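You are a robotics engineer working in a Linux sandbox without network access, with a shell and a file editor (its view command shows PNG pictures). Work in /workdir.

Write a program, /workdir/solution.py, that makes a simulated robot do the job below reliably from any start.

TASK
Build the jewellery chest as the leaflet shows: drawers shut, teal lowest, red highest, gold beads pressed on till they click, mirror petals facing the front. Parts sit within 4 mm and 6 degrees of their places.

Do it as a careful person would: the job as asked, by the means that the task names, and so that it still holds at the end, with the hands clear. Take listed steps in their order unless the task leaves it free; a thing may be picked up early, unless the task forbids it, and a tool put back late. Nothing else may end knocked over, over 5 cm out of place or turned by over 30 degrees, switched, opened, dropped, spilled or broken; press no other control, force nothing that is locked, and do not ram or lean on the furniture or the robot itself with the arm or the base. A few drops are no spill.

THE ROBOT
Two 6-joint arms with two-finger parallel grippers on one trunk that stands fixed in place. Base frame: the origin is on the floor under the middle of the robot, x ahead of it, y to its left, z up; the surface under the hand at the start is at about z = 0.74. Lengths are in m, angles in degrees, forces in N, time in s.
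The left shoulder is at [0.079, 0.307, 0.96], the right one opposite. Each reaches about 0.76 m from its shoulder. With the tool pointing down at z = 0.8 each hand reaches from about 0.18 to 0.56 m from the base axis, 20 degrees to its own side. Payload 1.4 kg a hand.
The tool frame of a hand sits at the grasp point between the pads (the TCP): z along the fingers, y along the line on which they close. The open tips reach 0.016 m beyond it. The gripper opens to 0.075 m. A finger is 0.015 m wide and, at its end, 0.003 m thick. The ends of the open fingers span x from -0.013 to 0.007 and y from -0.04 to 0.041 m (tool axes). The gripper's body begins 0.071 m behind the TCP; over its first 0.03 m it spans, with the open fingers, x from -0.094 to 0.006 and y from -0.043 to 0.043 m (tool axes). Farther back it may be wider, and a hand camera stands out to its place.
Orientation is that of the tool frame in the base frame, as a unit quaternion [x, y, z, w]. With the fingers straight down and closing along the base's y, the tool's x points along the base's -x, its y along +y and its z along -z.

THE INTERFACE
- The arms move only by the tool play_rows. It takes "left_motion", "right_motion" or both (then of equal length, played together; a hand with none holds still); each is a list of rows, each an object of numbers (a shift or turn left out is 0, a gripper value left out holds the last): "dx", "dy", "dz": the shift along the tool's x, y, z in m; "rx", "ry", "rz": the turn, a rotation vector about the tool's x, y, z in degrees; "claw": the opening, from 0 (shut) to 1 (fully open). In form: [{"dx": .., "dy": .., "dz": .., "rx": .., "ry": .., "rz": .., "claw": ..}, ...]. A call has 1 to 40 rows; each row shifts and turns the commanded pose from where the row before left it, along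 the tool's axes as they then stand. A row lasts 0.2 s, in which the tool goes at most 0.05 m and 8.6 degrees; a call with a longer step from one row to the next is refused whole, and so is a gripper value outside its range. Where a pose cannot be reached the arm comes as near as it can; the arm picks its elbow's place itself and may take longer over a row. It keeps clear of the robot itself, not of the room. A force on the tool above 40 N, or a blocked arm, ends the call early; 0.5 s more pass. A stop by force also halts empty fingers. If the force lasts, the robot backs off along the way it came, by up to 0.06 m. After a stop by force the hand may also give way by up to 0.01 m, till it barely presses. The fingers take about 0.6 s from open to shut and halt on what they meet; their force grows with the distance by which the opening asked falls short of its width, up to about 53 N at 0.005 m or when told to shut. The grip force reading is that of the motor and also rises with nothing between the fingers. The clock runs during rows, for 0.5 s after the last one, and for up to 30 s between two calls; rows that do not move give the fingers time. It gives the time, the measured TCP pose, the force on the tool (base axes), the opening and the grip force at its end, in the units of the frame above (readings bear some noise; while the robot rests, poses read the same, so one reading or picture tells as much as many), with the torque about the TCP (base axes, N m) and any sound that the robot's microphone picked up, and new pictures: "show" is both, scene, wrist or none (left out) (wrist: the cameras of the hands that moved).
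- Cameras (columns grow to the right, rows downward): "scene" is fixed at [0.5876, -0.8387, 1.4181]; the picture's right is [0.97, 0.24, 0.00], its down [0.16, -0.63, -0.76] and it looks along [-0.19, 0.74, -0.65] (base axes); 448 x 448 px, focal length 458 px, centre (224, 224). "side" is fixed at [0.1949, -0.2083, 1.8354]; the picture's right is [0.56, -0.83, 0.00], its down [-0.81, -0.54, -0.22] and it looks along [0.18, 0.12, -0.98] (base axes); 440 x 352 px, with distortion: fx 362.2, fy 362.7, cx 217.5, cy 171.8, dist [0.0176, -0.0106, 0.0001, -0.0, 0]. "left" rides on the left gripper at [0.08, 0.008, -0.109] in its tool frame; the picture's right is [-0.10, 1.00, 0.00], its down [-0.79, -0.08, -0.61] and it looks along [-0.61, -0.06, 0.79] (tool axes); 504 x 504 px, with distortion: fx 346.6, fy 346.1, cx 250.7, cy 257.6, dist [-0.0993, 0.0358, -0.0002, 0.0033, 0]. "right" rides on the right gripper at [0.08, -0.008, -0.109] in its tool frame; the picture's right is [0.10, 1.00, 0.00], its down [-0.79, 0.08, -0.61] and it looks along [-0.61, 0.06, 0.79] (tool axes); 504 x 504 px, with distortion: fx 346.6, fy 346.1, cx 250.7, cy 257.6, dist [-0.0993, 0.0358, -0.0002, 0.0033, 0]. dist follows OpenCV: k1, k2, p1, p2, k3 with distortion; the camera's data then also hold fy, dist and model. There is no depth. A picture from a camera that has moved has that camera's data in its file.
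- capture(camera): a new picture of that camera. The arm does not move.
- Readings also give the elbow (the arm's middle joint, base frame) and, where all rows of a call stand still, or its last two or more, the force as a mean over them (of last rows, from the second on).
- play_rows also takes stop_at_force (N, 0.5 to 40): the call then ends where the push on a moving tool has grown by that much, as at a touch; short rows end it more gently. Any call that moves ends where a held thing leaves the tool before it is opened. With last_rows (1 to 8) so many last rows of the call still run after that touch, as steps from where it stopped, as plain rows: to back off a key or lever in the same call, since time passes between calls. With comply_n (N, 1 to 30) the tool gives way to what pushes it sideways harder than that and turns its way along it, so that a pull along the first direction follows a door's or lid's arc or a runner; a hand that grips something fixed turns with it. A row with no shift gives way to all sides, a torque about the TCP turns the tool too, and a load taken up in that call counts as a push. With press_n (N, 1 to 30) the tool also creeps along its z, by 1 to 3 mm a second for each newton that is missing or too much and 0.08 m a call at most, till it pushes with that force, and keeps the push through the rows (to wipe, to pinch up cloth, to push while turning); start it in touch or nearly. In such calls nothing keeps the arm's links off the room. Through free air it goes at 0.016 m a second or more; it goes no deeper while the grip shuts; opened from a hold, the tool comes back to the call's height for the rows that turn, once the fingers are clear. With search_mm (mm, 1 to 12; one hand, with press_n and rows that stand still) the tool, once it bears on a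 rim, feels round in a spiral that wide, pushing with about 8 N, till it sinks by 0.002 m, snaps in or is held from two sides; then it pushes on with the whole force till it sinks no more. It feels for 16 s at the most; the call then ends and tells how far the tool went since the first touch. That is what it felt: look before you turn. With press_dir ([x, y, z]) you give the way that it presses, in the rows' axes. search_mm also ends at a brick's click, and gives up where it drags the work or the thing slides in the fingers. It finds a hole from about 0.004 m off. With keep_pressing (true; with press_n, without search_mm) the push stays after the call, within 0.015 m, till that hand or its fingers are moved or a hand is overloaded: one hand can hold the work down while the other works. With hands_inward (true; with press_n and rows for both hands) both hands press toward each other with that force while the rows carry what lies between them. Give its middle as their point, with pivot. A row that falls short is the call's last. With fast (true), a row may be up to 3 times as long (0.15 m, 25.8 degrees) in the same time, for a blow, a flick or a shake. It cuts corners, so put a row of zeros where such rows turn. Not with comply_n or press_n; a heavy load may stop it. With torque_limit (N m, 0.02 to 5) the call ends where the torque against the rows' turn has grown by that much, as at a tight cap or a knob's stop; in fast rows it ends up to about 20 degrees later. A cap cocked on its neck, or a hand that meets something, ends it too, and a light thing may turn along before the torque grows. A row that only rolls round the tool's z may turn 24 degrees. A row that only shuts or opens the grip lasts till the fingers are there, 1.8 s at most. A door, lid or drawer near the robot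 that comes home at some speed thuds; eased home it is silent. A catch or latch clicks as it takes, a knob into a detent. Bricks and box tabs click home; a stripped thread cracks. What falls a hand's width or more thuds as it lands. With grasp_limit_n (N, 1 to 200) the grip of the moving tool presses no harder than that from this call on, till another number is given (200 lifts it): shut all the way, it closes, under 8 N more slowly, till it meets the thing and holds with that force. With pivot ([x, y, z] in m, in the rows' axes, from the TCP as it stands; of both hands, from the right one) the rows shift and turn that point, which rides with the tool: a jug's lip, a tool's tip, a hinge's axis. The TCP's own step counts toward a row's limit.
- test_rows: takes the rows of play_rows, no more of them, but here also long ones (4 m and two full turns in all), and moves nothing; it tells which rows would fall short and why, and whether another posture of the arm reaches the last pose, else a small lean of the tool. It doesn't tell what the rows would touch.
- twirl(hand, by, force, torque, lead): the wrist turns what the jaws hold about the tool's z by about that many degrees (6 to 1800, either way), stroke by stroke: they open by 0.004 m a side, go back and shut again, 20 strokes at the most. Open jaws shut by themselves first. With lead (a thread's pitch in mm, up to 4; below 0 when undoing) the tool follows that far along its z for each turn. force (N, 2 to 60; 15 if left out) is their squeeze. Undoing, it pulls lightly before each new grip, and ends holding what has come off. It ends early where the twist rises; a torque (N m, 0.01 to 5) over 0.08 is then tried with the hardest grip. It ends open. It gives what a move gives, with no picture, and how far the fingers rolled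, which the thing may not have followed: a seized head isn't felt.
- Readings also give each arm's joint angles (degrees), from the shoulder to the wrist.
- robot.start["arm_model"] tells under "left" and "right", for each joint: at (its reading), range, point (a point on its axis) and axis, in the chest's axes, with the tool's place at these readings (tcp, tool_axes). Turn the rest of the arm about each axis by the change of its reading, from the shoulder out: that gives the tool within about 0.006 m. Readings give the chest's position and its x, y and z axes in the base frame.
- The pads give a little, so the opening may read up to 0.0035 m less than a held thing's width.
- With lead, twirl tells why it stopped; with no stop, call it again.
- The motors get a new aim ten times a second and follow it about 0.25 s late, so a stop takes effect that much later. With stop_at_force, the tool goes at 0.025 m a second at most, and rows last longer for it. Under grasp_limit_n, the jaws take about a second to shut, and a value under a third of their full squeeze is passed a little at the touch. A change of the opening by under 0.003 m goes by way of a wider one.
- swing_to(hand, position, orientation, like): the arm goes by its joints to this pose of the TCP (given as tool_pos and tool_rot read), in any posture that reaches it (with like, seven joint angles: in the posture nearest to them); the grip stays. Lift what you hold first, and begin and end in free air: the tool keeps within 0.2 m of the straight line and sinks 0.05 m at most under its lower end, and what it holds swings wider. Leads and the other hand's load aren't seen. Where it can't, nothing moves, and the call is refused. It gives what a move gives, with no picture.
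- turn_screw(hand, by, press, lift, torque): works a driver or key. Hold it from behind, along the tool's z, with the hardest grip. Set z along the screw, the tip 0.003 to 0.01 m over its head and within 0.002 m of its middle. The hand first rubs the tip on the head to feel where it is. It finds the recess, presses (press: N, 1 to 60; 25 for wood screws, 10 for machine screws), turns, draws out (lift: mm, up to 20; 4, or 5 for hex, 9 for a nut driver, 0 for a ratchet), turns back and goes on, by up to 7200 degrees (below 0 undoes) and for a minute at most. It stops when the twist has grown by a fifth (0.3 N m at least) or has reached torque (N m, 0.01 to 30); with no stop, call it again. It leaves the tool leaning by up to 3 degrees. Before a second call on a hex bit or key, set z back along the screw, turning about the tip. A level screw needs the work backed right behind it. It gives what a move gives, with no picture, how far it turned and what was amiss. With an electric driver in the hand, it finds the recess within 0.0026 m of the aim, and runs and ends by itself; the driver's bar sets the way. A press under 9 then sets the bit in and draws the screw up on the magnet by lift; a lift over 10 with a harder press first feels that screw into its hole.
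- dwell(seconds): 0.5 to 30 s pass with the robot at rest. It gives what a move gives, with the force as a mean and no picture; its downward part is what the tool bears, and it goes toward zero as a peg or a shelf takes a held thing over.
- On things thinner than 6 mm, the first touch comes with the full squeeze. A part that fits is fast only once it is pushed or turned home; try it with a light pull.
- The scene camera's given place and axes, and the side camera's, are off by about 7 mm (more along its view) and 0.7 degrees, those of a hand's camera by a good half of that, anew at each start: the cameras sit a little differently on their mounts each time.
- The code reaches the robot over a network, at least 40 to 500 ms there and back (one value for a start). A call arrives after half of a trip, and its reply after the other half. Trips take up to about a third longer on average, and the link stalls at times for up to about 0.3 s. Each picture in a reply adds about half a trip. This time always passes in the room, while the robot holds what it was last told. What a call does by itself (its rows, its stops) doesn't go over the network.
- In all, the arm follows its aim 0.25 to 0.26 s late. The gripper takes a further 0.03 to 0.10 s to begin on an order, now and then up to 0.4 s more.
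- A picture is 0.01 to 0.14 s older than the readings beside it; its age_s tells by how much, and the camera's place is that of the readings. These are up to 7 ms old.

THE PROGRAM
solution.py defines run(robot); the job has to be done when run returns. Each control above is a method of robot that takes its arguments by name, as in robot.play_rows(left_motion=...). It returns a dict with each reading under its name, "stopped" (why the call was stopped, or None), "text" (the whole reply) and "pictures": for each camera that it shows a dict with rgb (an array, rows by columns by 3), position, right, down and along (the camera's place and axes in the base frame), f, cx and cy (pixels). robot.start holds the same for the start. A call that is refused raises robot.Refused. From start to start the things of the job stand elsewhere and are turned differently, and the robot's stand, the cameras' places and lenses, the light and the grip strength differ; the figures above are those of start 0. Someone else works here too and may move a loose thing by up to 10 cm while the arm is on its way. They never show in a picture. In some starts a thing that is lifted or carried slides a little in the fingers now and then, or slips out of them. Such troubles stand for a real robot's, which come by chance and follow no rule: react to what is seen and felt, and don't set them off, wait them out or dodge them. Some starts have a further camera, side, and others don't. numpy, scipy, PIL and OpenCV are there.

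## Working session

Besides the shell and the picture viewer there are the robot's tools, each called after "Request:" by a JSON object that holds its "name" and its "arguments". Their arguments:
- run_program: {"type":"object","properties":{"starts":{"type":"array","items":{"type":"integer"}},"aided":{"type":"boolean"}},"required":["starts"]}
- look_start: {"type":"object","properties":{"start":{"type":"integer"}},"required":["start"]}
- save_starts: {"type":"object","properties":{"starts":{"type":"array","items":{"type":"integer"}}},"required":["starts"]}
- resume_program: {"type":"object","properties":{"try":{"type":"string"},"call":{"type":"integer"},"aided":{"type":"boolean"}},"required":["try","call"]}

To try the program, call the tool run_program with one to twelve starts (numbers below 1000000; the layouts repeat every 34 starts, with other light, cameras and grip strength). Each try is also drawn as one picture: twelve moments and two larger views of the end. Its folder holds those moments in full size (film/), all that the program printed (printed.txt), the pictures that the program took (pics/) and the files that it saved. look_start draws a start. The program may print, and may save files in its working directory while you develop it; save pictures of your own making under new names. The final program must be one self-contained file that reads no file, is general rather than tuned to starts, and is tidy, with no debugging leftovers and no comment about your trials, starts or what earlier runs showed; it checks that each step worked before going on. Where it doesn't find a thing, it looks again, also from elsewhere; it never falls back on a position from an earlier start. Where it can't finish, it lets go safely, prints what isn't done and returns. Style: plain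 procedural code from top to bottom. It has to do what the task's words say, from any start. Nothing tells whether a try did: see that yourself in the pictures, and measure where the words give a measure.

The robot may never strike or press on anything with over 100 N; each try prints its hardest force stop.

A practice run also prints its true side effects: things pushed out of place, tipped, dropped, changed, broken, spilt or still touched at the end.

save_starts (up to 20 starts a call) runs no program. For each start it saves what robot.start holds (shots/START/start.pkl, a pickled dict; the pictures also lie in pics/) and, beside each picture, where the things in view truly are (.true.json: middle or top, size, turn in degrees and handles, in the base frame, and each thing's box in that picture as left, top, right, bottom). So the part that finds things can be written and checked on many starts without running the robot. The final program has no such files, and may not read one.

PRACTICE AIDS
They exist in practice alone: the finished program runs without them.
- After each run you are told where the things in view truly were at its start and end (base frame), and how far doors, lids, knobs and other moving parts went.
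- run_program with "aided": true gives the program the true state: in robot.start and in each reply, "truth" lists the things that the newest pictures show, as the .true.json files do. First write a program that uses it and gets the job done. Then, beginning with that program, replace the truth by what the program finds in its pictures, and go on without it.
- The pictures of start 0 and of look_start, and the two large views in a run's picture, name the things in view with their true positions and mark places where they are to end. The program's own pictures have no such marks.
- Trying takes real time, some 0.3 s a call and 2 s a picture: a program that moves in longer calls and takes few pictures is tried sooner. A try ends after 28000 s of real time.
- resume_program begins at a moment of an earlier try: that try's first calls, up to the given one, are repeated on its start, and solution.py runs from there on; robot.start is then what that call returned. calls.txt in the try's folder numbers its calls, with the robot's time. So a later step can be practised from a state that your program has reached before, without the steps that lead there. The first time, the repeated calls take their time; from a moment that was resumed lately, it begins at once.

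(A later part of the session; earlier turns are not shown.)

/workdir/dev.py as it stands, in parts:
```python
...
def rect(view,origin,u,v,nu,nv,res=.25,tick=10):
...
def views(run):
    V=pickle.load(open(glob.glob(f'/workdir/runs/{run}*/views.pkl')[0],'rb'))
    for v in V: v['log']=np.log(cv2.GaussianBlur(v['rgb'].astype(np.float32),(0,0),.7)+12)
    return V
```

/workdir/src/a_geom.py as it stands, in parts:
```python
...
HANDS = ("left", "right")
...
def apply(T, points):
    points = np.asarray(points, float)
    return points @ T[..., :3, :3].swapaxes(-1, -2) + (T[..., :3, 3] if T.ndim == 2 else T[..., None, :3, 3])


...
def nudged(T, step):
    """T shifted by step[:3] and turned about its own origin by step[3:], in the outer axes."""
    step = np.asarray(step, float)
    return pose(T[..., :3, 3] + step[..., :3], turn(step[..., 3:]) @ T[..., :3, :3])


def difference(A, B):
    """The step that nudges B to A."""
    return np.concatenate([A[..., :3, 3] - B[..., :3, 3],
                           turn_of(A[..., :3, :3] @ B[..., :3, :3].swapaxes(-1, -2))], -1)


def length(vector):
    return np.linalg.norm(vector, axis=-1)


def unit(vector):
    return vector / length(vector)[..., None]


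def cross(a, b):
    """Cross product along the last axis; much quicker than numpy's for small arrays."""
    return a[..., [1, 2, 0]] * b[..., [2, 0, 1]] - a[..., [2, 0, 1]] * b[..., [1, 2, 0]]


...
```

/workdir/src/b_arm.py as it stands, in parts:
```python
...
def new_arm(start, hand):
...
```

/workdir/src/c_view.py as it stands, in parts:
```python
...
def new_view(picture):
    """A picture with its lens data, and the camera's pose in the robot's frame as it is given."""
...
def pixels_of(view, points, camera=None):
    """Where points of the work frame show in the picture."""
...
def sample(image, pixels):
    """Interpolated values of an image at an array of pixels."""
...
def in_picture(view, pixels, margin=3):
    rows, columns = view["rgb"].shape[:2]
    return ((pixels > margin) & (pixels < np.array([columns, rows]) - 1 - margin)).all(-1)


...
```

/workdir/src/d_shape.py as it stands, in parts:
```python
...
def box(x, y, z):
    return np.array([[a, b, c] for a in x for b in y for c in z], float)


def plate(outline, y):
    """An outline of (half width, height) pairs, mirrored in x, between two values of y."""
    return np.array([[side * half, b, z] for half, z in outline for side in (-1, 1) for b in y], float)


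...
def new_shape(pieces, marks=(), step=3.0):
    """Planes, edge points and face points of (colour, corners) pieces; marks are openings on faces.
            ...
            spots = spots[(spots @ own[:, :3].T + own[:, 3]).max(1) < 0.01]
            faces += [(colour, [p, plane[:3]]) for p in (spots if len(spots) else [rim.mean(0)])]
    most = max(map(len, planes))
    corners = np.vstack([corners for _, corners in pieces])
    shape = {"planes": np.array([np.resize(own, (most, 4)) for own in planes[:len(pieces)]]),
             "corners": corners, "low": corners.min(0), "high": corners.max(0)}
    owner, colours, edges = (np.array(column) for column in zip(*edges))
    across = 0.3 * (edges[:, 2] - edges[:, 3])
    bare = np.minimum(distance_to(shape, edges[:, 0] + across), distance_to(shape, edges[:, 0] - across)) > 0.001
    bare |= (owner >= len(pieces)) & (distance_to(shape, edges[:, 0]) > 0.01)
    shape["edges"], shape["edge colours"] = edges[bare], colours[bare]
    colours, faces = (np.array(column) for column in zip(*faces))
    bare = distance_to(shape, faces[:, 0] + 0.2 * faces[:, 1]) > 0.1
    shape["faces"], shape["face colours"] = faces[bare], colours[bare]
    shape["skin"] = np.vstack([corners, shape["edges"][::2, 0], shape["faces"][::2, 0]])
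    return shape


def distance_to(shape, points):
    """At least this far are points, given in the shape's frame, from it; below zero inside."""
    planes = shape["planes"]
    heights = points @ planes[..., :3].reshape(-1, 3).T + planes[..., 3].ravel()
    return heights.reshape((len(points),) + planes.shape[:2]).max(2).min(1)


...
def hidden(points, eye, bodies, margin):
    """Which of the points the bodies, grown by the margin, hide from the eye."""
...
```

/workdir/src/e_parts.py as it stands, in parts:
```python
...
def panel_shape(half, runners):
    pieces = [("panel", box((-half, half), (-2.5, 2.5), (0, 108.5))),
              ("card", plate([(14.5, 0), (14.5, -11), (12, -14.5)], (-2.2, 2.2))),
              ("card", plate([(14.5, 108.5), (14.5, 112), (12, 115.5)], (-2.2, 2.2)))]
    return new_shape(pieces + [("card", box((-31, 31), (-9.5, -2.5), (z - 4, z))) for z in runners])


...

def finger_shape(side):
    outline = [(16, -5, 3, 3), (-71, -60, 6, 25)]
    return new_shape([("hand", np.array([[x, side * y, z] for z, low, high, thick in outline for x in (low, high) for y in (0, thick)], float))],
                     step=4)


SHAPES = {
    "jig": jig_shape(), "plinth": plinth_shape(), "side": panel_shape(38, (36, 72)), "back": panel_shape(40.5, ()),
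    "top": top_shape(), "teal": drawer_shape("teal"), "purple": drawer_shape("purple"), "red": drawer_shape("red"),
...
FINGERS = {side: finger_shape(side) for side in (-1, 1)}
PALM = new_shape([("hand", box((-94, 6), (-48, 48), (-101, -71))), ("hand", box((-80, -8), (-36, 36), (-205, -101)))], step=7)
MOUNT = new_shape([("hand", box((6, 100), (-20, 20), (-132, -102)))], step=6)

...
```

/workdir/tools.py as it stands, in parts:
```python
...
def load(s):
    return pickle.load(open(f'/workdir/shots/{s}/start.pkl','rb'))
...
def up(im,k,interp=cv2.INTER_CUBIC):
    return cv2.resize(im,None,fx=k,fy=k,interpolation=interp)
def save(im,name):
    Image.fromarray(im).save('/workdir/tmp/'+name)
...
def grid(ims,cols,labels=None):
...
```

Request:
{"name": "run_program", "arguments": {"starts": [1]}}

```text
start 1: the program ran to its end; ended at 176 s after 84 calls; force stops 0; side effects: none; picture: runs/011_start1/film.png
truly, at the start (base frame, m): chest side panel middle [0.48, 0.031, 0.816], turned 0.0 degrees; chest side panel middle [0.48, 0.089, 0.816], turned 0.0 degrees; chest back panel middle [0.48, 0.151, 0.816], turned 0.0 degrees; marble chest top middle [0.372, 0.259, 0.759], turned -20.0 degrees; teal chest drawer middle [0.353, -0.265, 0.765], turned -90.0 degrees; purple chest drawer middle [0.483, -0.265, 0.765], turned -90.0 degrees; red chest drawer middle [0.483, -0.395, 0.765], turned -90.0 degrees; tall crest petal middle [0.341, 0.034, 0.791], turned 0.0 degrees; short crest petal middle [0.34, 0.092, 0.779], turned 0.0 degrees; short crest petal middle [0.34, 0.15, 0.779], turned 0.0 degrees; gold drawer bead middle [0.345, -0.365, 0.755], turned -90.0 degrees; gold drawer bead middle [0.345, -0.415, 0.755], turned -90.0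 degrees; gold drawer bead middle [0.345, -0.465, 0.755], turned -90.0 degrees; grey project board middle [0.405, -0.1, 0.753], turned -90.0 degrees; marble chest plinth middle [0.453, -0.1, 0.759], turned -90.0 degrees
truly, at the end (base frame, m): chest side panel middle [0.455, -0.061, 0.82], turned 0.0 degrees; chest side panel middle [0.48, 0.089, 0.816], turned 0.0 degrees; chest back panel middle [0.48, 0.151, 0.816], turned 0.0 degrees; marble chest top middle [0.372, 0.259, 0.759], turned -20.0 degrees; teal chest drawer middle [0.353, -0.265, 0.765], turned -90.0 degrees; purple chest drawer middle [0.483, -0.265, 0.765], turned -90.0 degrees; red chest drawer middle [0.483, -0.395, 0.765], turned -90.0 degrees; tall crest petal middle [0.341, 0.034, 0.791], turned 0.0 degrees; short crest petal middle [0.34, 0.092, 0.779], turned 0.0 degrees; short crest petal middle [0.34, 0.15, 0.779], turned 0.0 degrees; gold drawer bead middle [0.345, -0.365, 0.755], turned -90.0 degrees; gold drawer bead middle [0.345, -0.415, 0.755], turned -90.0 degrees; gold drawer bead middle [0.345, -0.465, 0.755], turned -90.0 degrees; marble chest plinth middle [0.453, -0.1, 0.759], turned -90.0 degrees; grey project board middle [0.405, -0.1, 0.753], turned -90.0 degrees; chest leaflet middle [0.7, -0.034, 0.873], turned -86.0 degrees
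.06 -0.01 -0.01 -0.02] tool [ 23.15 136.72 116.46]
   adv True [-0.6   0.61 -9.51 -0.54  0.33  0.47] [0.0, 0.4, -1.5] 4.3 []
 look#18 right True [-1.51  0.96  0.02  0.02 -0.02  0.12] tool [-85.84  15.74 158.02]
 look#19 left True [ 1.6   0.78  0.14 -0.01  0.34 -0.05] tool [-85.64  76.72 143.86]
 look#20 right True [-0.76  0.3   0.05 -0.01  0.05  0.14] tool [ -6.64  44.62 151.1 ]
   settle [-2.69  1.17 -2.35 -0.23  0.13  0.77]
   settle [-1.36 -0.55 -1.14  0.12  0.24 -0.09]
   settle [ 1.23  2.37  0.93  0.33 -0.24 -0.03]
   settle [-0.36 -0.54 -0.3  -0.27  0.13  0.05]
   settle [ 1.32 -0.08  1.82  0.17 -0.59  0.16]
   settle [ 0.62  0.07 -0.99 -0.07  0.38 -0.26]
   settle [ 0.53 -0.3   1.38  0.06 -0.34  0.14]
 look#21 right True [ 1.44 -1.39  0.42  0.04 -0.05 -0.27] tool [ -0.76  42.01 142.89]
 look#22 left True [-0.51  0.22 -0.27 -0.04  0.01  0.02] tool [-86.82  76.58 142.47]
   settle [-1.29  1.16  0.68  0.17 -0.2   0.35]
   settle [-1.19  0.05 -1.97 -0.27  0.31  0.23]
   settle [-0.4   0.16 -1.74  0.01  0.05  0.07]
   settle [ 0.37  1.39  1.18  0.29 -0.2  -0.1 ]
   settle [ 1.24  0.02  1.73  0.07 -0.19 -0.15]
   settle [-0.11  0.37 -1.57  0.26  0.05  0.01]
   settle [-1.02 -0.42 -1.32  0.1   0.31  0.2 ]
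   adv True [-1.17 -0.17  1.48 -0.01  0.16  0.18] [-0.9, 0.1, 1.2] 4.3 []
   adv True [-0.46 -1.16  5.58  0.02  0.06  0.07] [0.1, -0.2, 5.5] 4.3 []
   adv True [-0.56 -0.76 11.66  0.13  0.05  0.1 ] [0.8, 0.4, 6.6] 4.3 []
   adv True [-0.53 -0.09 17.02  0.09 -0.2   0.21] [-0.7, -0.3, 10.2] 4.3 []
   adv True [ 0.73 -0.9   8.95  0.13 -0.31  0.1 ] [-1.7, -2.9, 2.1] 4.3 []
 look#23 left True [-0.15 -0.08 -0.39  0.03  0.12  0.02] tool [-89.67  79.93 138.04]
   adv False [ 0.73 -0.99 24.04  0.12 -0.42  0.1 ] [-0.6, -1.8, 2.6] 4.3 ['right hand out of reach, approached as far as the arm can: row 1 (row 1: the arm would meet the other arm; short by 0.003 m and 0.0 degrees)']
 look#24 left True [ 0.09 -0.09  0.04 -0.01  0.03 -0.  ] tool [-89.62  79.88 138.  ]
[ 0.73 -0.99 -0.96  0.12 -0.42  0.1 ]
[ 0.68 -0.27  3.47 -0.01 -0.2   0.18]
   adv True [ 0.55 -0.16 -0.7  -0.1  -0.06  0.04] [0.6, -1.2, -1.3] 4.3 []
 look#25 left True [ 0.15  0.48  0.08  0.   -0.02  0.01] tool [-88.44  79.21 138.69]
   adv True [ 0.87 -0.46  5.59 -0.13 -0.16  0.15] [0.8, 0.1, -0.1] 4.3 []
   grip 30.599999999999998 0.1 []
 look#26 right True [ 0.25 -0.47 -0.93 -0.24 -0.01 -0.14] tool [-23.74  34.08 161.3 ]
 look#27 left True [-0.23 -0.97 -0.04 -0.11 -0.1  -0.25] tool [-92.03  74.72 142.55]
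```

```bash
cd /workdir; head -50 runs/011_start1/printed.txt | cut -c1-200; python -c "
exec(open('dev.py').read())
V=views('011')
save(grid([up(v['rgb'][:400],.66,cv2.INTER_AREA) for v in V[6:]],6,range(6,len(V))),'a.png')"
```

```text
 look#0 right False None tool [-77.42 -44.51 206.7 ]
 look#1 right True [60. 80.  0.  0.  0.  0.] tool [-44.14 -28.38 216.97]
 look#2 right True [0. 0. 0. 0. 0. 0.] tool [ -9.98 -24.27 126.76]
 look#3 right True [-3.88  0.09  0.28 -0.42  0.08 -0.4 ] tool [-57.74   7.85  97.3 ]
 look#4 left True [-20.   0.   0.   0.   0.   0.] tool [-68.07  51.15 220.62]
 look#5 left True [ 2.18 -1.56  0.95  0.25  0.23 -0.23] tool [-22.13  38.63 117.78]
 look#6 left True [ 2.18  0.09 -1.92  0.04  0.18 -0.12] tool [-50.57  -7.6  101.93]
True
 look#7 right True [ 2.55 -0.7  -0.56  0.06 -0.04 -0.26] tool [-127.36  -33.04   68.86]
 look#8 left True [-0.15 -1.52  0.13  0.16 -0.13  0.34] tool [-181.84   65.98  191.54]
   grip 0.0 41.6 []
 look#9 right True [ 0.16 -0.05  0.1   0.05  0.07  0.02] tool [-129.29  -32.58   66.55]
 look#10 left True [-0.29  0.   -0.17  0.05 -0.    0.02] tool [-182.06   65.98  190.73]
travel failed ['right hand out of reach, approached as far as the arm can: row 15 (row 15: the arm would meet the other arm; short by 0.002 m and 6.0 degrees)']
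 look#11 right True [-0.05  1.28  0.34  0.09  0.04 -0.03] tool [-136.14  -35.38   67.55]
 look#12 left True [-0.13  0.2  -0.35 -0.06 -0.03 -0.01] tool [-182.25   66.18  190.35]
 look#13 right True [ 0.7  -1.39  0.54  0.1   0.07 -0.09] tool [-129.02  -33.54   70.72]
 look#14 left True [-0.08 -0.22  0.1   0.02  0.   -0.01] tool [-182.72   66.05  189.95]
 look#15 right True [ 0.64  0.08 -0.58  0.03 -0.21 -0.2 ] tool [  2.01 135.07 153.83]
   settle [-2.02  2.23  1.03  0.2  -0.24  0.87]
   settle [ 1.25  2.25 -1.68  0.16  0.01  0.14]
   settle [-0.72 -2.    1.34 -0.18  0.01 -0.3 ]
   settle [-0.08  0.28  1.35 -0.06 -0.24  0.09]
   settle [-1.19 -1.43 -0.34 -0.24  0.23 -0.08]
   settle [ 0.32 -0.03 -0.55  0.12 -0.13 -0.11]
   adv True [ 0.72  0.18 -1.12  0.06 -0.09 -0.25] [-1.4, -1.4, -0.6] 30.0 []
 look#16 right True [-1.67  1.42 -0.39 -0.04 -0.05  0.27] tool [ 22.54 136.93 116.23]
   grip 4.3 53.6 []
[-0.22  2.02 -1.26 -0.08 -0.2   0.48]
 look#17 right True [-0.21 -0.21  0.06 -0.01 -0.01 -0.02] tool [ 23.15 136.72 116.46]
   adv True [-0.6   0.61 -9.51 -0.54  0.33  0.47] [0.0, 0.4, -1.5] 4.3 []
 look#18 right True [-1.51  0.96  0.02  0.02 -0.02  0.12] tool [-85.84  15.74 158.02]
 look#19 left True [ 1.6   0.78  0.14 -0.01  0.34 -0.05] tool [-85.64  76.72 143.86]
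 look#20 right True [-0.76  0.3   0.05 -0.01  0.05  0.14] tool [ -6.64  44.62 151.1 ]
   settle [-2.69  1.17 -2.35 -0.23  0.13  0.77]
   settle [-1.36 -0.55 -1.14  0.12  0.24 -0.09]
   settle [ 1.23  2.37  0.93  0.33 -0.24 -0.03]
   settle [-0.36 -0.54 -0.3  -0.27  0.13  0.05]
   settle [ 1.32 -0.08  1.82  0.17 -0.59  0.16]
   settle [ 0.62  0.07 -0.99 -0.07  0.38 -0.26]
   settle [ 0.53 -0.3   1.38  0.06 -0.34  0.14]
 look#21 right True [ 1.44 -1.39  0.42  0.04 -0.05 -0.27] tool [ -0.76  42.01 142.89]
 look#22 left True [-0.51  0.22 -0.27 -0.04  0.01  0.02] tool [-86.82  76.58 142.47]
   settle [-1.29  1.16  0.68  0.17 -0.2   0.35]
   settle [-1.19  0.05 -1.97 -0.27  0.31  0.23]
   settle [-0.4   0.16 -1.74  0.01  0.05  0.07]
   settle [ 0.37  1.39  1.18  0.29 -0.2  -0.1 ]
   settle [ 1.24  0.02  1.73  0.07 -0.19 -0.15]
   settle [-0.11  0.37 -1.57  0.26  0.05  0.01]
   settle [-1.02 -0.42 -1.32  0.1   0.31  0.2 ]
```

View /workdir/tmp/a.png

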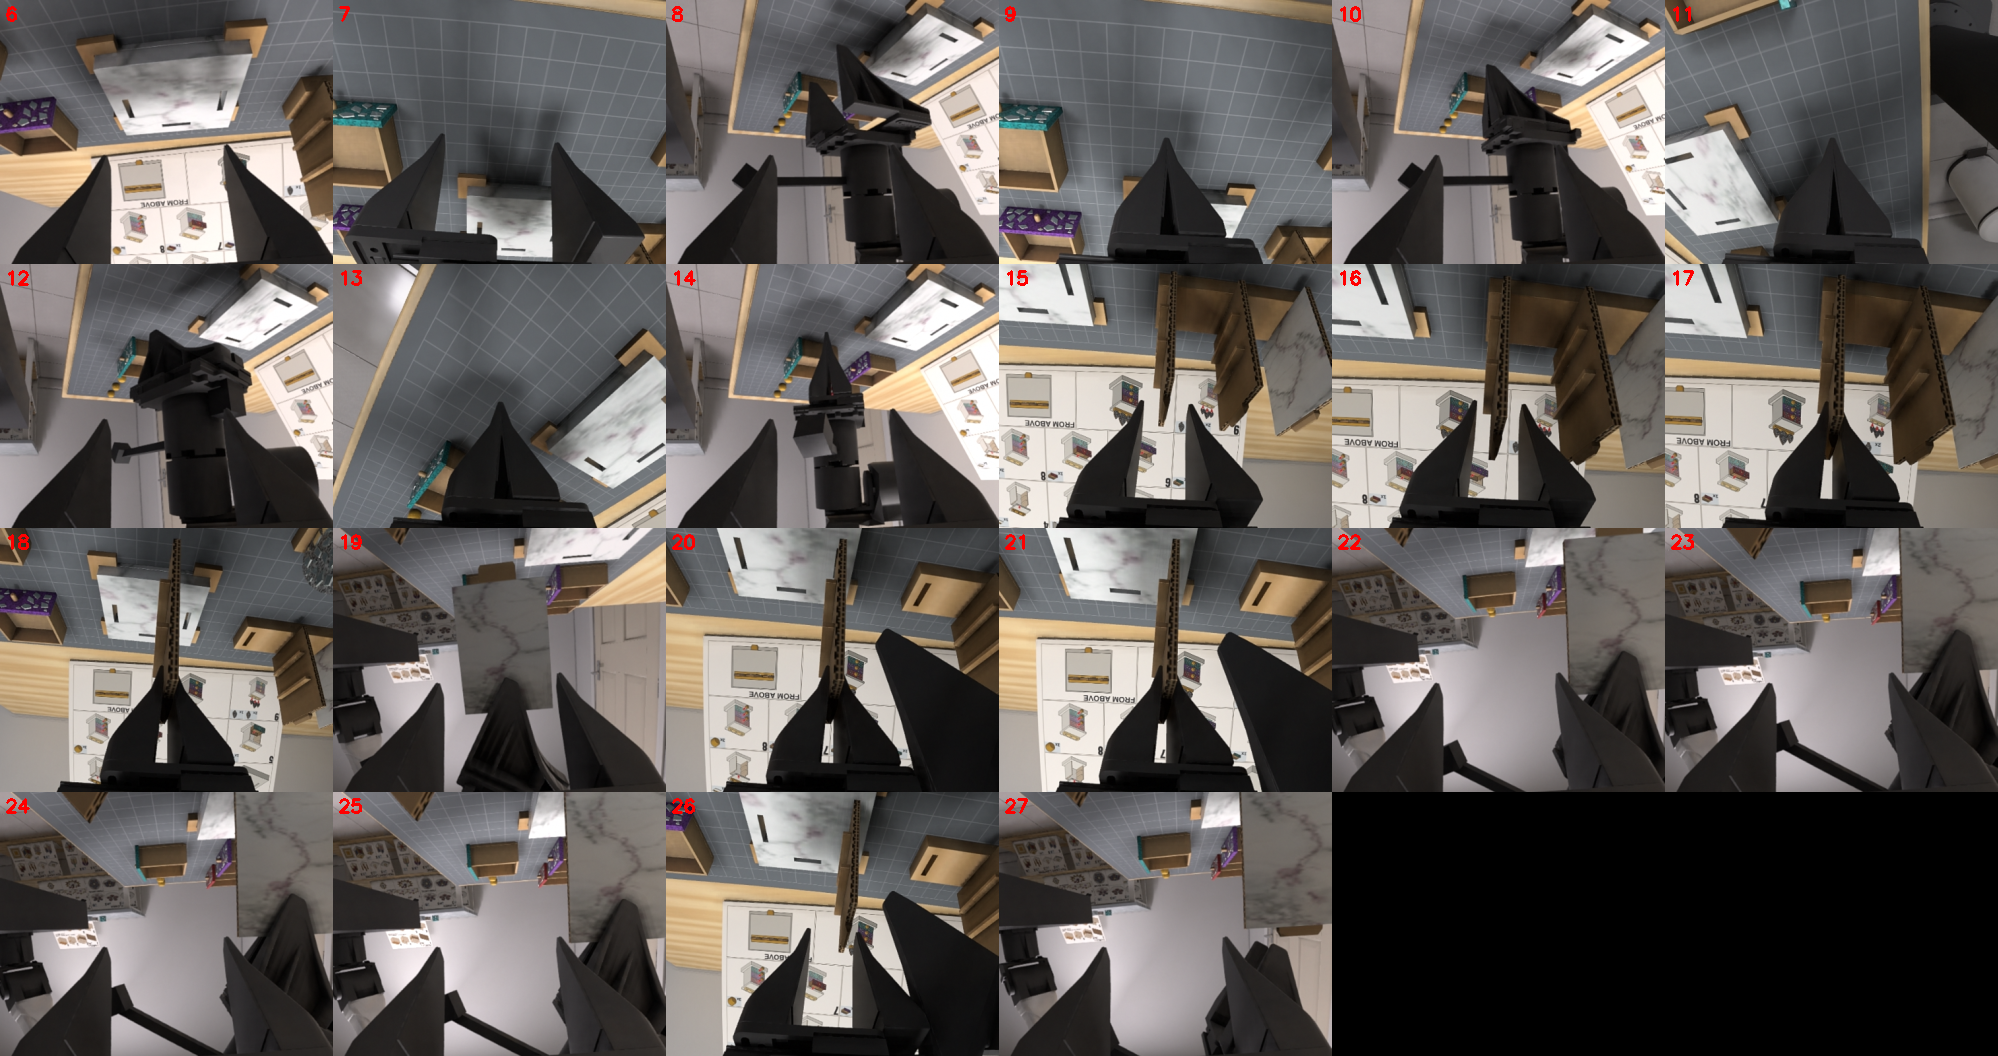

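```bash
cd /workdir; cat > tmp/t8.py <<'E'
exec(open('/workdir/dev.py').read())
V=views('011')
def br(v):
    v=dict(v); v['rgb']=(255*(v['rgb']/255.)**.6).astype(np.uint8); return v
def side(i,y,res=.4,ur=(-110,110),vr=(-210,30)):
    T=V[i]['tool']['right']; return rect(br(V[i]),apply(T,[0,y,0]),T[:3,0],T[:3,2],ur,vr,res)
def front(i,x):
    T=V[i]['tool']['right']; return rect(br(V[i]),apply(T,[x,0,0]),T[:3,1],T[:3,2],(-70,70),(-210,30),.4)
P=V[19]['parts']['first side panel'][0]
a=grid([side(10,0),side(8,37.5),front(14,0)],3)
b=grid([side(19,4,.2,(-80,30),(-70,30)),side(23,4,.2,(-80,30),(-70,30)),rect(br(V[19]),apply(P,[0,2.5,0]),P[:3,0],P[:3,2],(-45,45),(-25,125),.3)],3)
w=max(a.shape[1],b.shape[1])
save(np.vstack([np.pad(i,((0,0),(0,w-i.shape[1]),(0,0))) for i in (a,b)]),'a.png')
E
python tmp/t8.py
```

```text
(no output)
```

View /workdir/tmp/a.png

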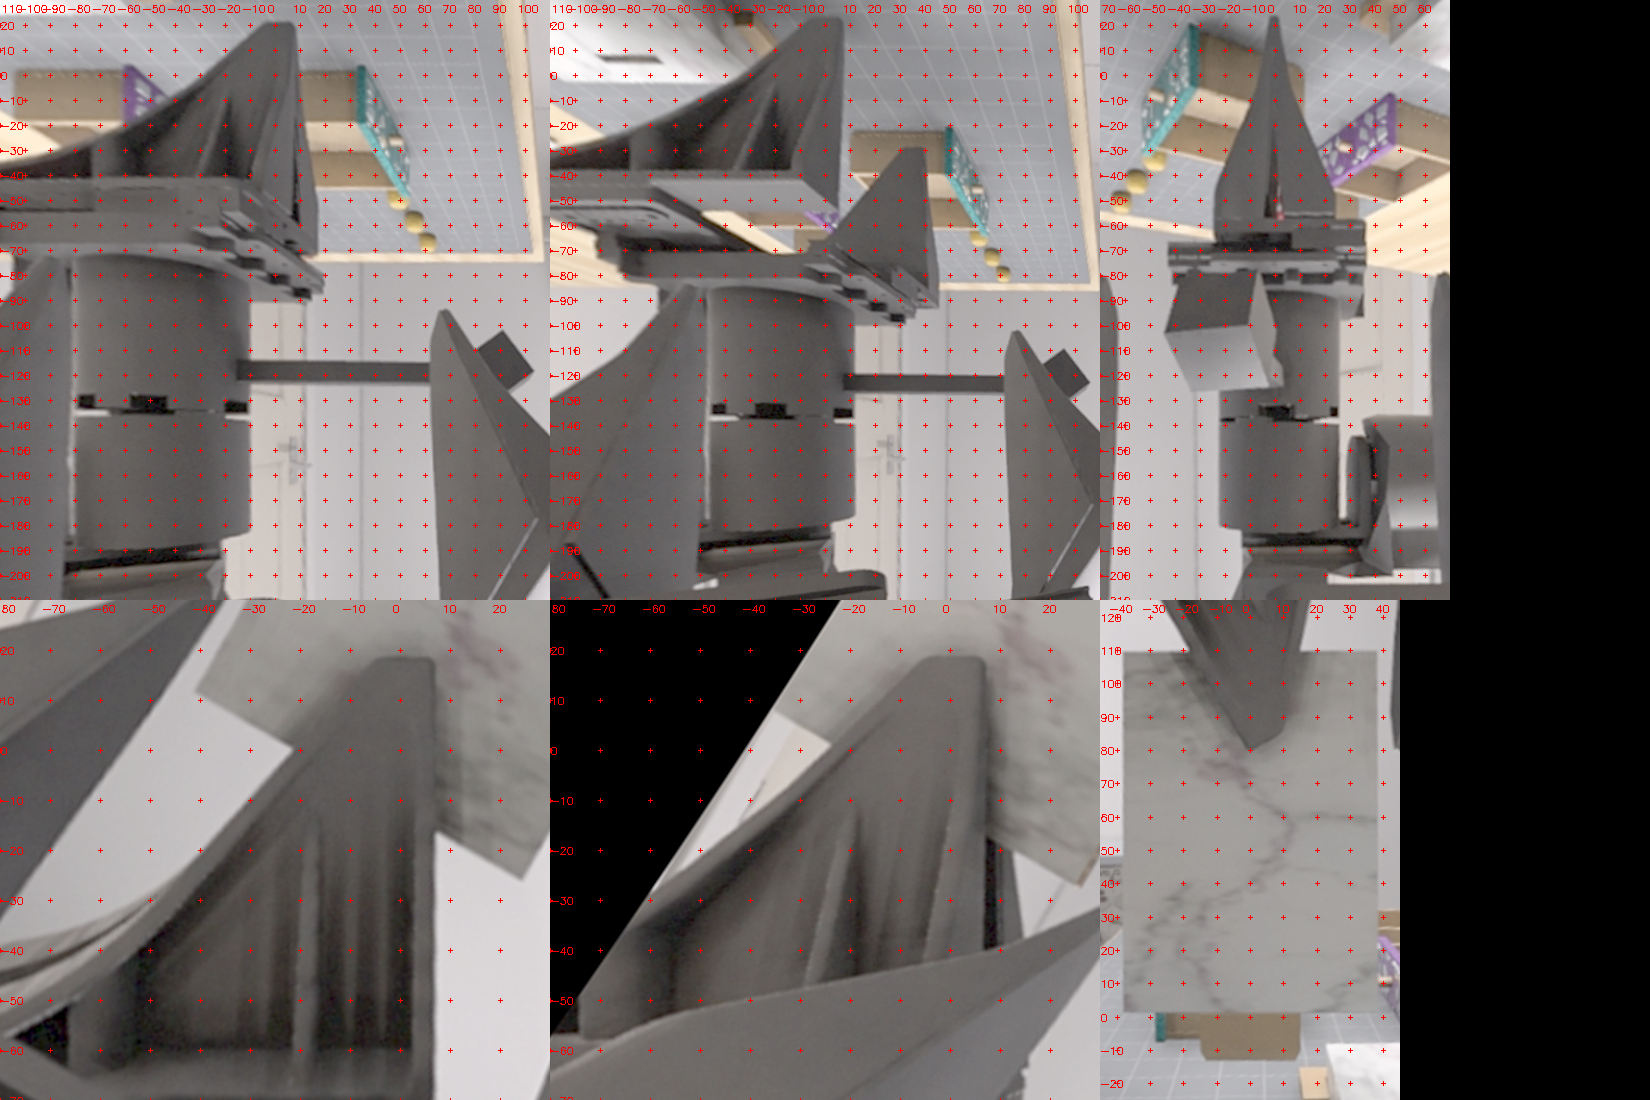

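```bash
cd /workdir; python - <<'E'
s=open('/workdir/src/e_parts.py').read()
a=s.index('def finger_shape'); b=s.index('SHAPES = {')
s=s[:a]+'''def finger_shape(side):
    """From sections of (height, far side, thickness); the side towards the camera is straight."""
    sections = [np.array([[x, side * y, z] for x in (far, 6.3) for y in (0, thick)])
                for z, far, thick in ((16, -5, 1.6), (-3, -20, 5), (-23, -36, 11), (-42, -58, 20), (-60, -88, 23))]
    return new_shape([("hand", np.vstack(pair)) for pair in zip(sections[:-1], sections[1:])], step=3.5)


'''+s[b:]
s=s.replace('box((-94, 6), (-48, 48), (-101, -71))), ("hand", box((-80, -8), (-36, 36), (-205, -101)))','box((-94, 8), (-44, 44), (-82, -60))), ("hand", box((-78, -10), (-33, 33), (-200, -82)))')
s=s.replace('''MOUNT = new_shape([("hand", box((6, 100), (-20, 20), (-132, -102)))], step=6)''','''MOUNT = new_shape([("hand", box((-10, 76), (-13, 13), (-124, -112))), ("hand", box((76, 104), (-20, 20), (-130, -101)))], step=6)''')
s=s.replace('plate([(14.5, 0), (14.5, -11), (12, -14.5)], (-2.2, 2.2))','plate([(14.5, 0), (14.5, -12), (13, -14.5)], (-2.2, 2.2))')
open('/workdir/src/e_parts.py','w').write(s)
s=open('/workdir/src/d_shape.py').read()
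s=s.replace('''    bare = np.minimum(distance_to(shape, edges[:, 0] + across), distance_to(shape, edges[:, 0] - across)) > 0.001
    bare |= (owner >= len(pieces)) & (distance_to(shape, edges[:, 0]) > 0.01)
''','''    bare = np.minimum(distance_to(shape, edges[:, 0] + across), distance_to(shape, edges[:, 0] - across)) > 0.001
    bare &= np.minimum(*[distance_to(shape, edges[:, 0] + 0.3 * (edges[:, k] - 2 * edges[:, 5 - k])) for k in (2, 3)]) > 0.001
    bare |= (owner >= len(pieces)) & (distance_to(shape, edges[:, 0]) > 0.01)
''') if 0 else s
open('/workdir/src/d_shape.py','w').write(s)
E
cat > src/h_fit.py <<'E'


# ---------------------------------------------------------------- fitting shapes to pictures

def edge_evidence(view, shape, T, screens, steps):
    """For each point on the shape's visible edges: how a nudge moves it across the edge, and the
    picture's contrast at the given steps (pixels) across."""
    eye, edges = view["pose"][:3, 3], shape["edges"] @ T[:3, :3].T
    points = edges[:, 0] + T[:3, 3]
    facing = (edges[:, 2:] * unit(eye - points)[:, None]).sum(2) > 0.02
    use = (facing[:, 0] != facing[:, 1]) | (facing.all(1) & ((edges[:, 2] * edges[:, 3]).sum(1) < 0.5))
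    use &= in_picture(view, pixels_of(view, points), 5) & ((points - eye) @ view["pose"][:3, 2] > 25)
    use[use] = ~(hidden(points[use], eye, [(shape, T)], -0.2) | hidden(points[use], eye, screens, 1.2))
    points, edges = points[use], edges[use]
    pixels = pixels_of(view, points)
    slopes = np.stack([pixels_of(view, points + 0.1 * axis) - pixels for axis in (X, Y, Z)], 2) / 0.1
    along = (slopes @ edges[:, 1, :, None])[..., 0]
    long_enough = length(along) > 0.25 * np.abs(slopes).max((1, 2))
    along = unit(along + 1e-9)
    across = along[:, ::-1] * [-1, 1]
    by_shift = (across[:, None] @ slopes)[:, 0]
    A = np.c_[by_shift, np.radians(cross(points - T[:3, 3], by_shift))]
    spots = (pixels[:, None, None] + np.r_[steps - 0.7, steps + 0.7][:, None, None] * across[:, None, None]
             + np.array([-2.0, 0, 2])[:, None] * along[:, None, None])
    tones = sample(view["log"], spots).mean(2)
    change = tones[:, len(steps):] - tones[:, :len(steps)]
    light = change.mean(2)
    contrast = np.sqrt(light ** 2 + 3 * ((change - light[..., None]) ** 2).sum(2))
    return A[long_enough], contrast[long_enough], pixels[long_enough]


def crests(contrast):
    """Contrast scaled to 0 .. 1 where it peaks across the edge, 0 elsewhere."""
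    return (contrast >= ndimage.maximum_filter1d(contrast, 5, axis=1)) * contrast ** 2 / (contrast ** 2 + 0.05 ** 2)


def rough_step(A, contrast, steps, doubt):
    """The nudge within the doubt that lays most edge points on contrast, by narrowing random search."""
    chance, peaks, rows = np.random.default_rng(0), crests(contrast), np.arange(len(A))
    values, vectors = np.linalg.eigh(doubt)
    root, pitch = vectors * np.sqrt(np.maximum(values, 0)), steps[1] - steps[0]
    A, best = A @ root, np.zeros((1, 6))
    spread = np.sqrt((A ** 2).sum(1)).mean()
    for share in (1.2, 0.6, 0.3, 0.15, 0.08, 0.04):
        width = max(0.8, 0.35 * share * spread) / pitch
        kernel = np.maximum(1 - (np.arange(-int(1.5 * width), int(1.5 * width) + 1) / (1.5 * width + 0.1)) ** 2, 0)
        table = ndimage.grey_dilation(peaks, structure=(kernel - 1)[None], mode="nearest")
        tried = np.vstack([best, best[chance.integers(len(best), size=500)] + share * chance.normal(size=(500, 6))])
        index = np.clip(np.rint((tried @ A.T - steps[0]) / pitch).astype(int), 0, len(steps) - 1)
        best = tried[np.argsort(0.008 * (tried ** 2).sum(1) - table[rows, index].mean(1))[:8]]
    return root @ best[0]


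def fit_shape(sights, shape, T, doubt):
    """The pose, near T within the doubt, at which the shape's edges meet the pictures.

    sights are (view, screening bodies, frame) triples, T being given in that frame.  Gives the pose,
    its doubt, the share of the visible edge points that show, and their number."""
    def evidence(T, steps):
        found = [edge_evidence(view, shape, frame @ T, screens, steps) for view, screens, frame in sights]
        return (np.vstack([A @ np.kron(np.eye(2), frame[:3, :3]) for (A, _, _), (_, _, frame) in zip(found, sights)]),
                np.vstack([contrast for _, contrast, _ in found]))

    guess, near = T, np.arange(-4, 4.1, 0.5)
    A = evidence(T, near)[0]
    if len(A) < 12:
        return T, doubt, 0.0, len(A)
    spread = np.sqrt((A @ doubt * A).sum(1))
    steps = np.arange(-1, 1.001, 1 / np.ceil(np.clip(4 + 3 * spread.max(), 6, 70) / 0.7)) * np.clip(4 + 3 * spread.max(), 6, 70)
    T = nudged(T, rough_step(*evidence(T, steps), steps, doubt))
    for width in (3, 2, 1.5, 1.2):
        A, contrast = evidence(T, near)
        if len(A) < 12:
            return guess, doubt, 0.0, len(A)
        peaks, rows = crests(contrast), np.arange(len(A))
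        index = (peaks * np.sqrt(contrast) * np.exp(-0.5 * (near / width) ** 2))[:, 1:-1].argmax(1) + 1
        before, peak, after = (contrast[rows, index + k] for k in (-1, 0, 1))
        miss = near[index] + 0.5 * np.clip(0.5 * (after - before) / np.maximum(2 * peak - before - after, 1e-6), -1, 1)
        step, offset = np.zeros(6), difference(T, guess)
        for _ in range(3):
            trust = peaks[rows, index] / (1 + ((miss - A @ step) / (0.5 * width)) ** 2) ** 2 * min(1, 40 / len(A)) / 0.5 ** 2
            H = A.T @ (A * trust[:, None])
            after_fit = np.linalg.solve(np.eye(6) + doubt @ H, doubt)
            step = after_fit @ (A.T @ (trust * miss) + H @ offset) - offset
        T = nudged(T, step)
    return T, after_fit, float(np.mean((np.abs(miss - A @ step) < 1.2) & (peaks[rows, index] > 0.3))), len(A)
E
cat >> dev.py <<'E'
def overlay(view,bodies,screens=(),k=2,crop=None,colour=(255,0,0),gamma=.7):
    im=up((255*(view['rgb']/255.)**gamma).astype(np.uint8),k)
    for i,(sh,T) in enumerate(bodies):
        px=edge_evidence(view,sh,T,list(screens)+list(bodies[:i])+list(bodies[i+1:]),np.zeros(1))[2]
        for p in (px+.5)*k-.5: cv2.circle(im,(int(p[0]*8),int(p[1]*8)),6,colour,-1,cv2.LINE_AA,3)
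    return im if crop is None else im[crop[1]*k:crop[3]*k,crop[0]*k:crop[2]*k]
E
cat > tmp/t12.py <<'E'
exec(open('/workdir/dev.py').read())
import time
def tips(gap):
    return new_shape([(c,p+Y*s*gap/2) for s in (-1,1) for c,p in FP[s]],step=1.5)
def fp(side,secs):
    S=[np.array([[x, side * y, z] for x in (far, near) for y in (inn, thick)]) for z, far, near, inn, thick in secs]
    return [("hand", np.vstack(pair)) for pair in zip(S[:-1], S[1:])]
FP={s:fp(s,((16, -5, 6.3,0,1.6), (-3, -20,6.3,0, 5), (-23, -36,6.3,0, 11))) for s in (-1,1)}
sh=tips(75); sh['edges']=sh['edges'][sh['edges'][:,0,2]>-20]
ims=[];O={h:[] for h in HANDS}
for s in range(40):
    st=load(s)
    for h in HANDS:
        a=new_arm(st,h); v=new_view(st['pictures'][h]); v['pose']=a['camera']; t=time.time()
        T,d,sup,n=fit_shape([(v,[],np.eye(4))],sh,np.eye(4),np.diag([4,4,4,0,0,0.])**2)
        O[h].append(np.r_[T[:3,3],sup,n,1000*st[h+'_finger_gap']])
        if s in (0,1,11): ims.append(overlay(v,[(sh,T)],k=3,crop=(90,170,410,330)))
for h in HANDS: o=np.array(O[h]); print(h,o[:12].round(1).tolist(),o.mean(0),o.std(0),o[:,3].min())
print(time.time()-t,np.sqrt(np.diag(d)))
save(grid(ims,2),'a.png')
E
python tmp/t12.py
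```

```text
left [[1.8, -2.9, -1.5, 0.8, 176.0, 75.1], [-3.5, -0.7, -3.7, 0.8, 176.0, 74.9], [-0.7, -2.8, 2.5, 0.8, 176.0, 74.9], [-0.9, 0.1, 2.8, 0.8, 176.0, 74.9], [2.5, 2.6, -1.2, 0.8, 176.0, 74.8], [3.2, -0.8, -6.0, 0.8, 176.0, 75.1], [2.5, -3.0, -4.2, 0.8, 176.0, 74.7], [-0.7, 0.1, 6.9, 0.8, 176.0, 75.1], [0.9, 1.7, -5.4, 0.7, 176.0, 75.4], [5.5, 2.4, -7.6, 0.8, 176.0, 75.0], [-1.0, 1.6, -0.3, 0.8, 176.0, 74.9], [-1.3, 0.4, 1.5, 0.8, 176.0, 75.0]] [  0.41  -0.38  -0.8    0.81 176.    75.  ] [3.39 2.36 3.72 0.05 0.   0.15] 0.5284090909090909
right [[2.8, 2.2, 3.1, 0.7, 176.0, 75.3], [-1.4, 1.2, 10.9, 0.9, 176.0, 75.0], [-1.0, -7.4, 0.8, 0.8, 176.0, 75.0], [-3.0, 1.5, 2.5, 0.8, 176.0, 74.7], [9.2, -2.6, -2.4, 0.8, 176.0, 75.0], [1.6, -2.6, 3.0, 0.9, 176.0, 74.8], [-2.5, 1.2, -0.2, 0.8, 176.0, 75.0], [-0.5, 1.6, -3.1, 0.8, 176.0, 75.0], [7.0, 1.6, -5.0, 0.9, 176.0, 75.0], [3.5, -1.0, 3.7, 0.8, 176.0, 74.9], [3.0, 0.5, -0.6, 0.8, 176.0, 74.6], [0.6, -3.1, 6.5, 0.8, 176.0, 75.1]] [  2.04  -0.19  -0.74   0.81 176.    74.95] [3.57 2.61 4.3  0.04 0.   0.16] 0.7045454545454546
0.08509254455566406 [0.1  0.05 0.29 0.   0.   0.  ]
```

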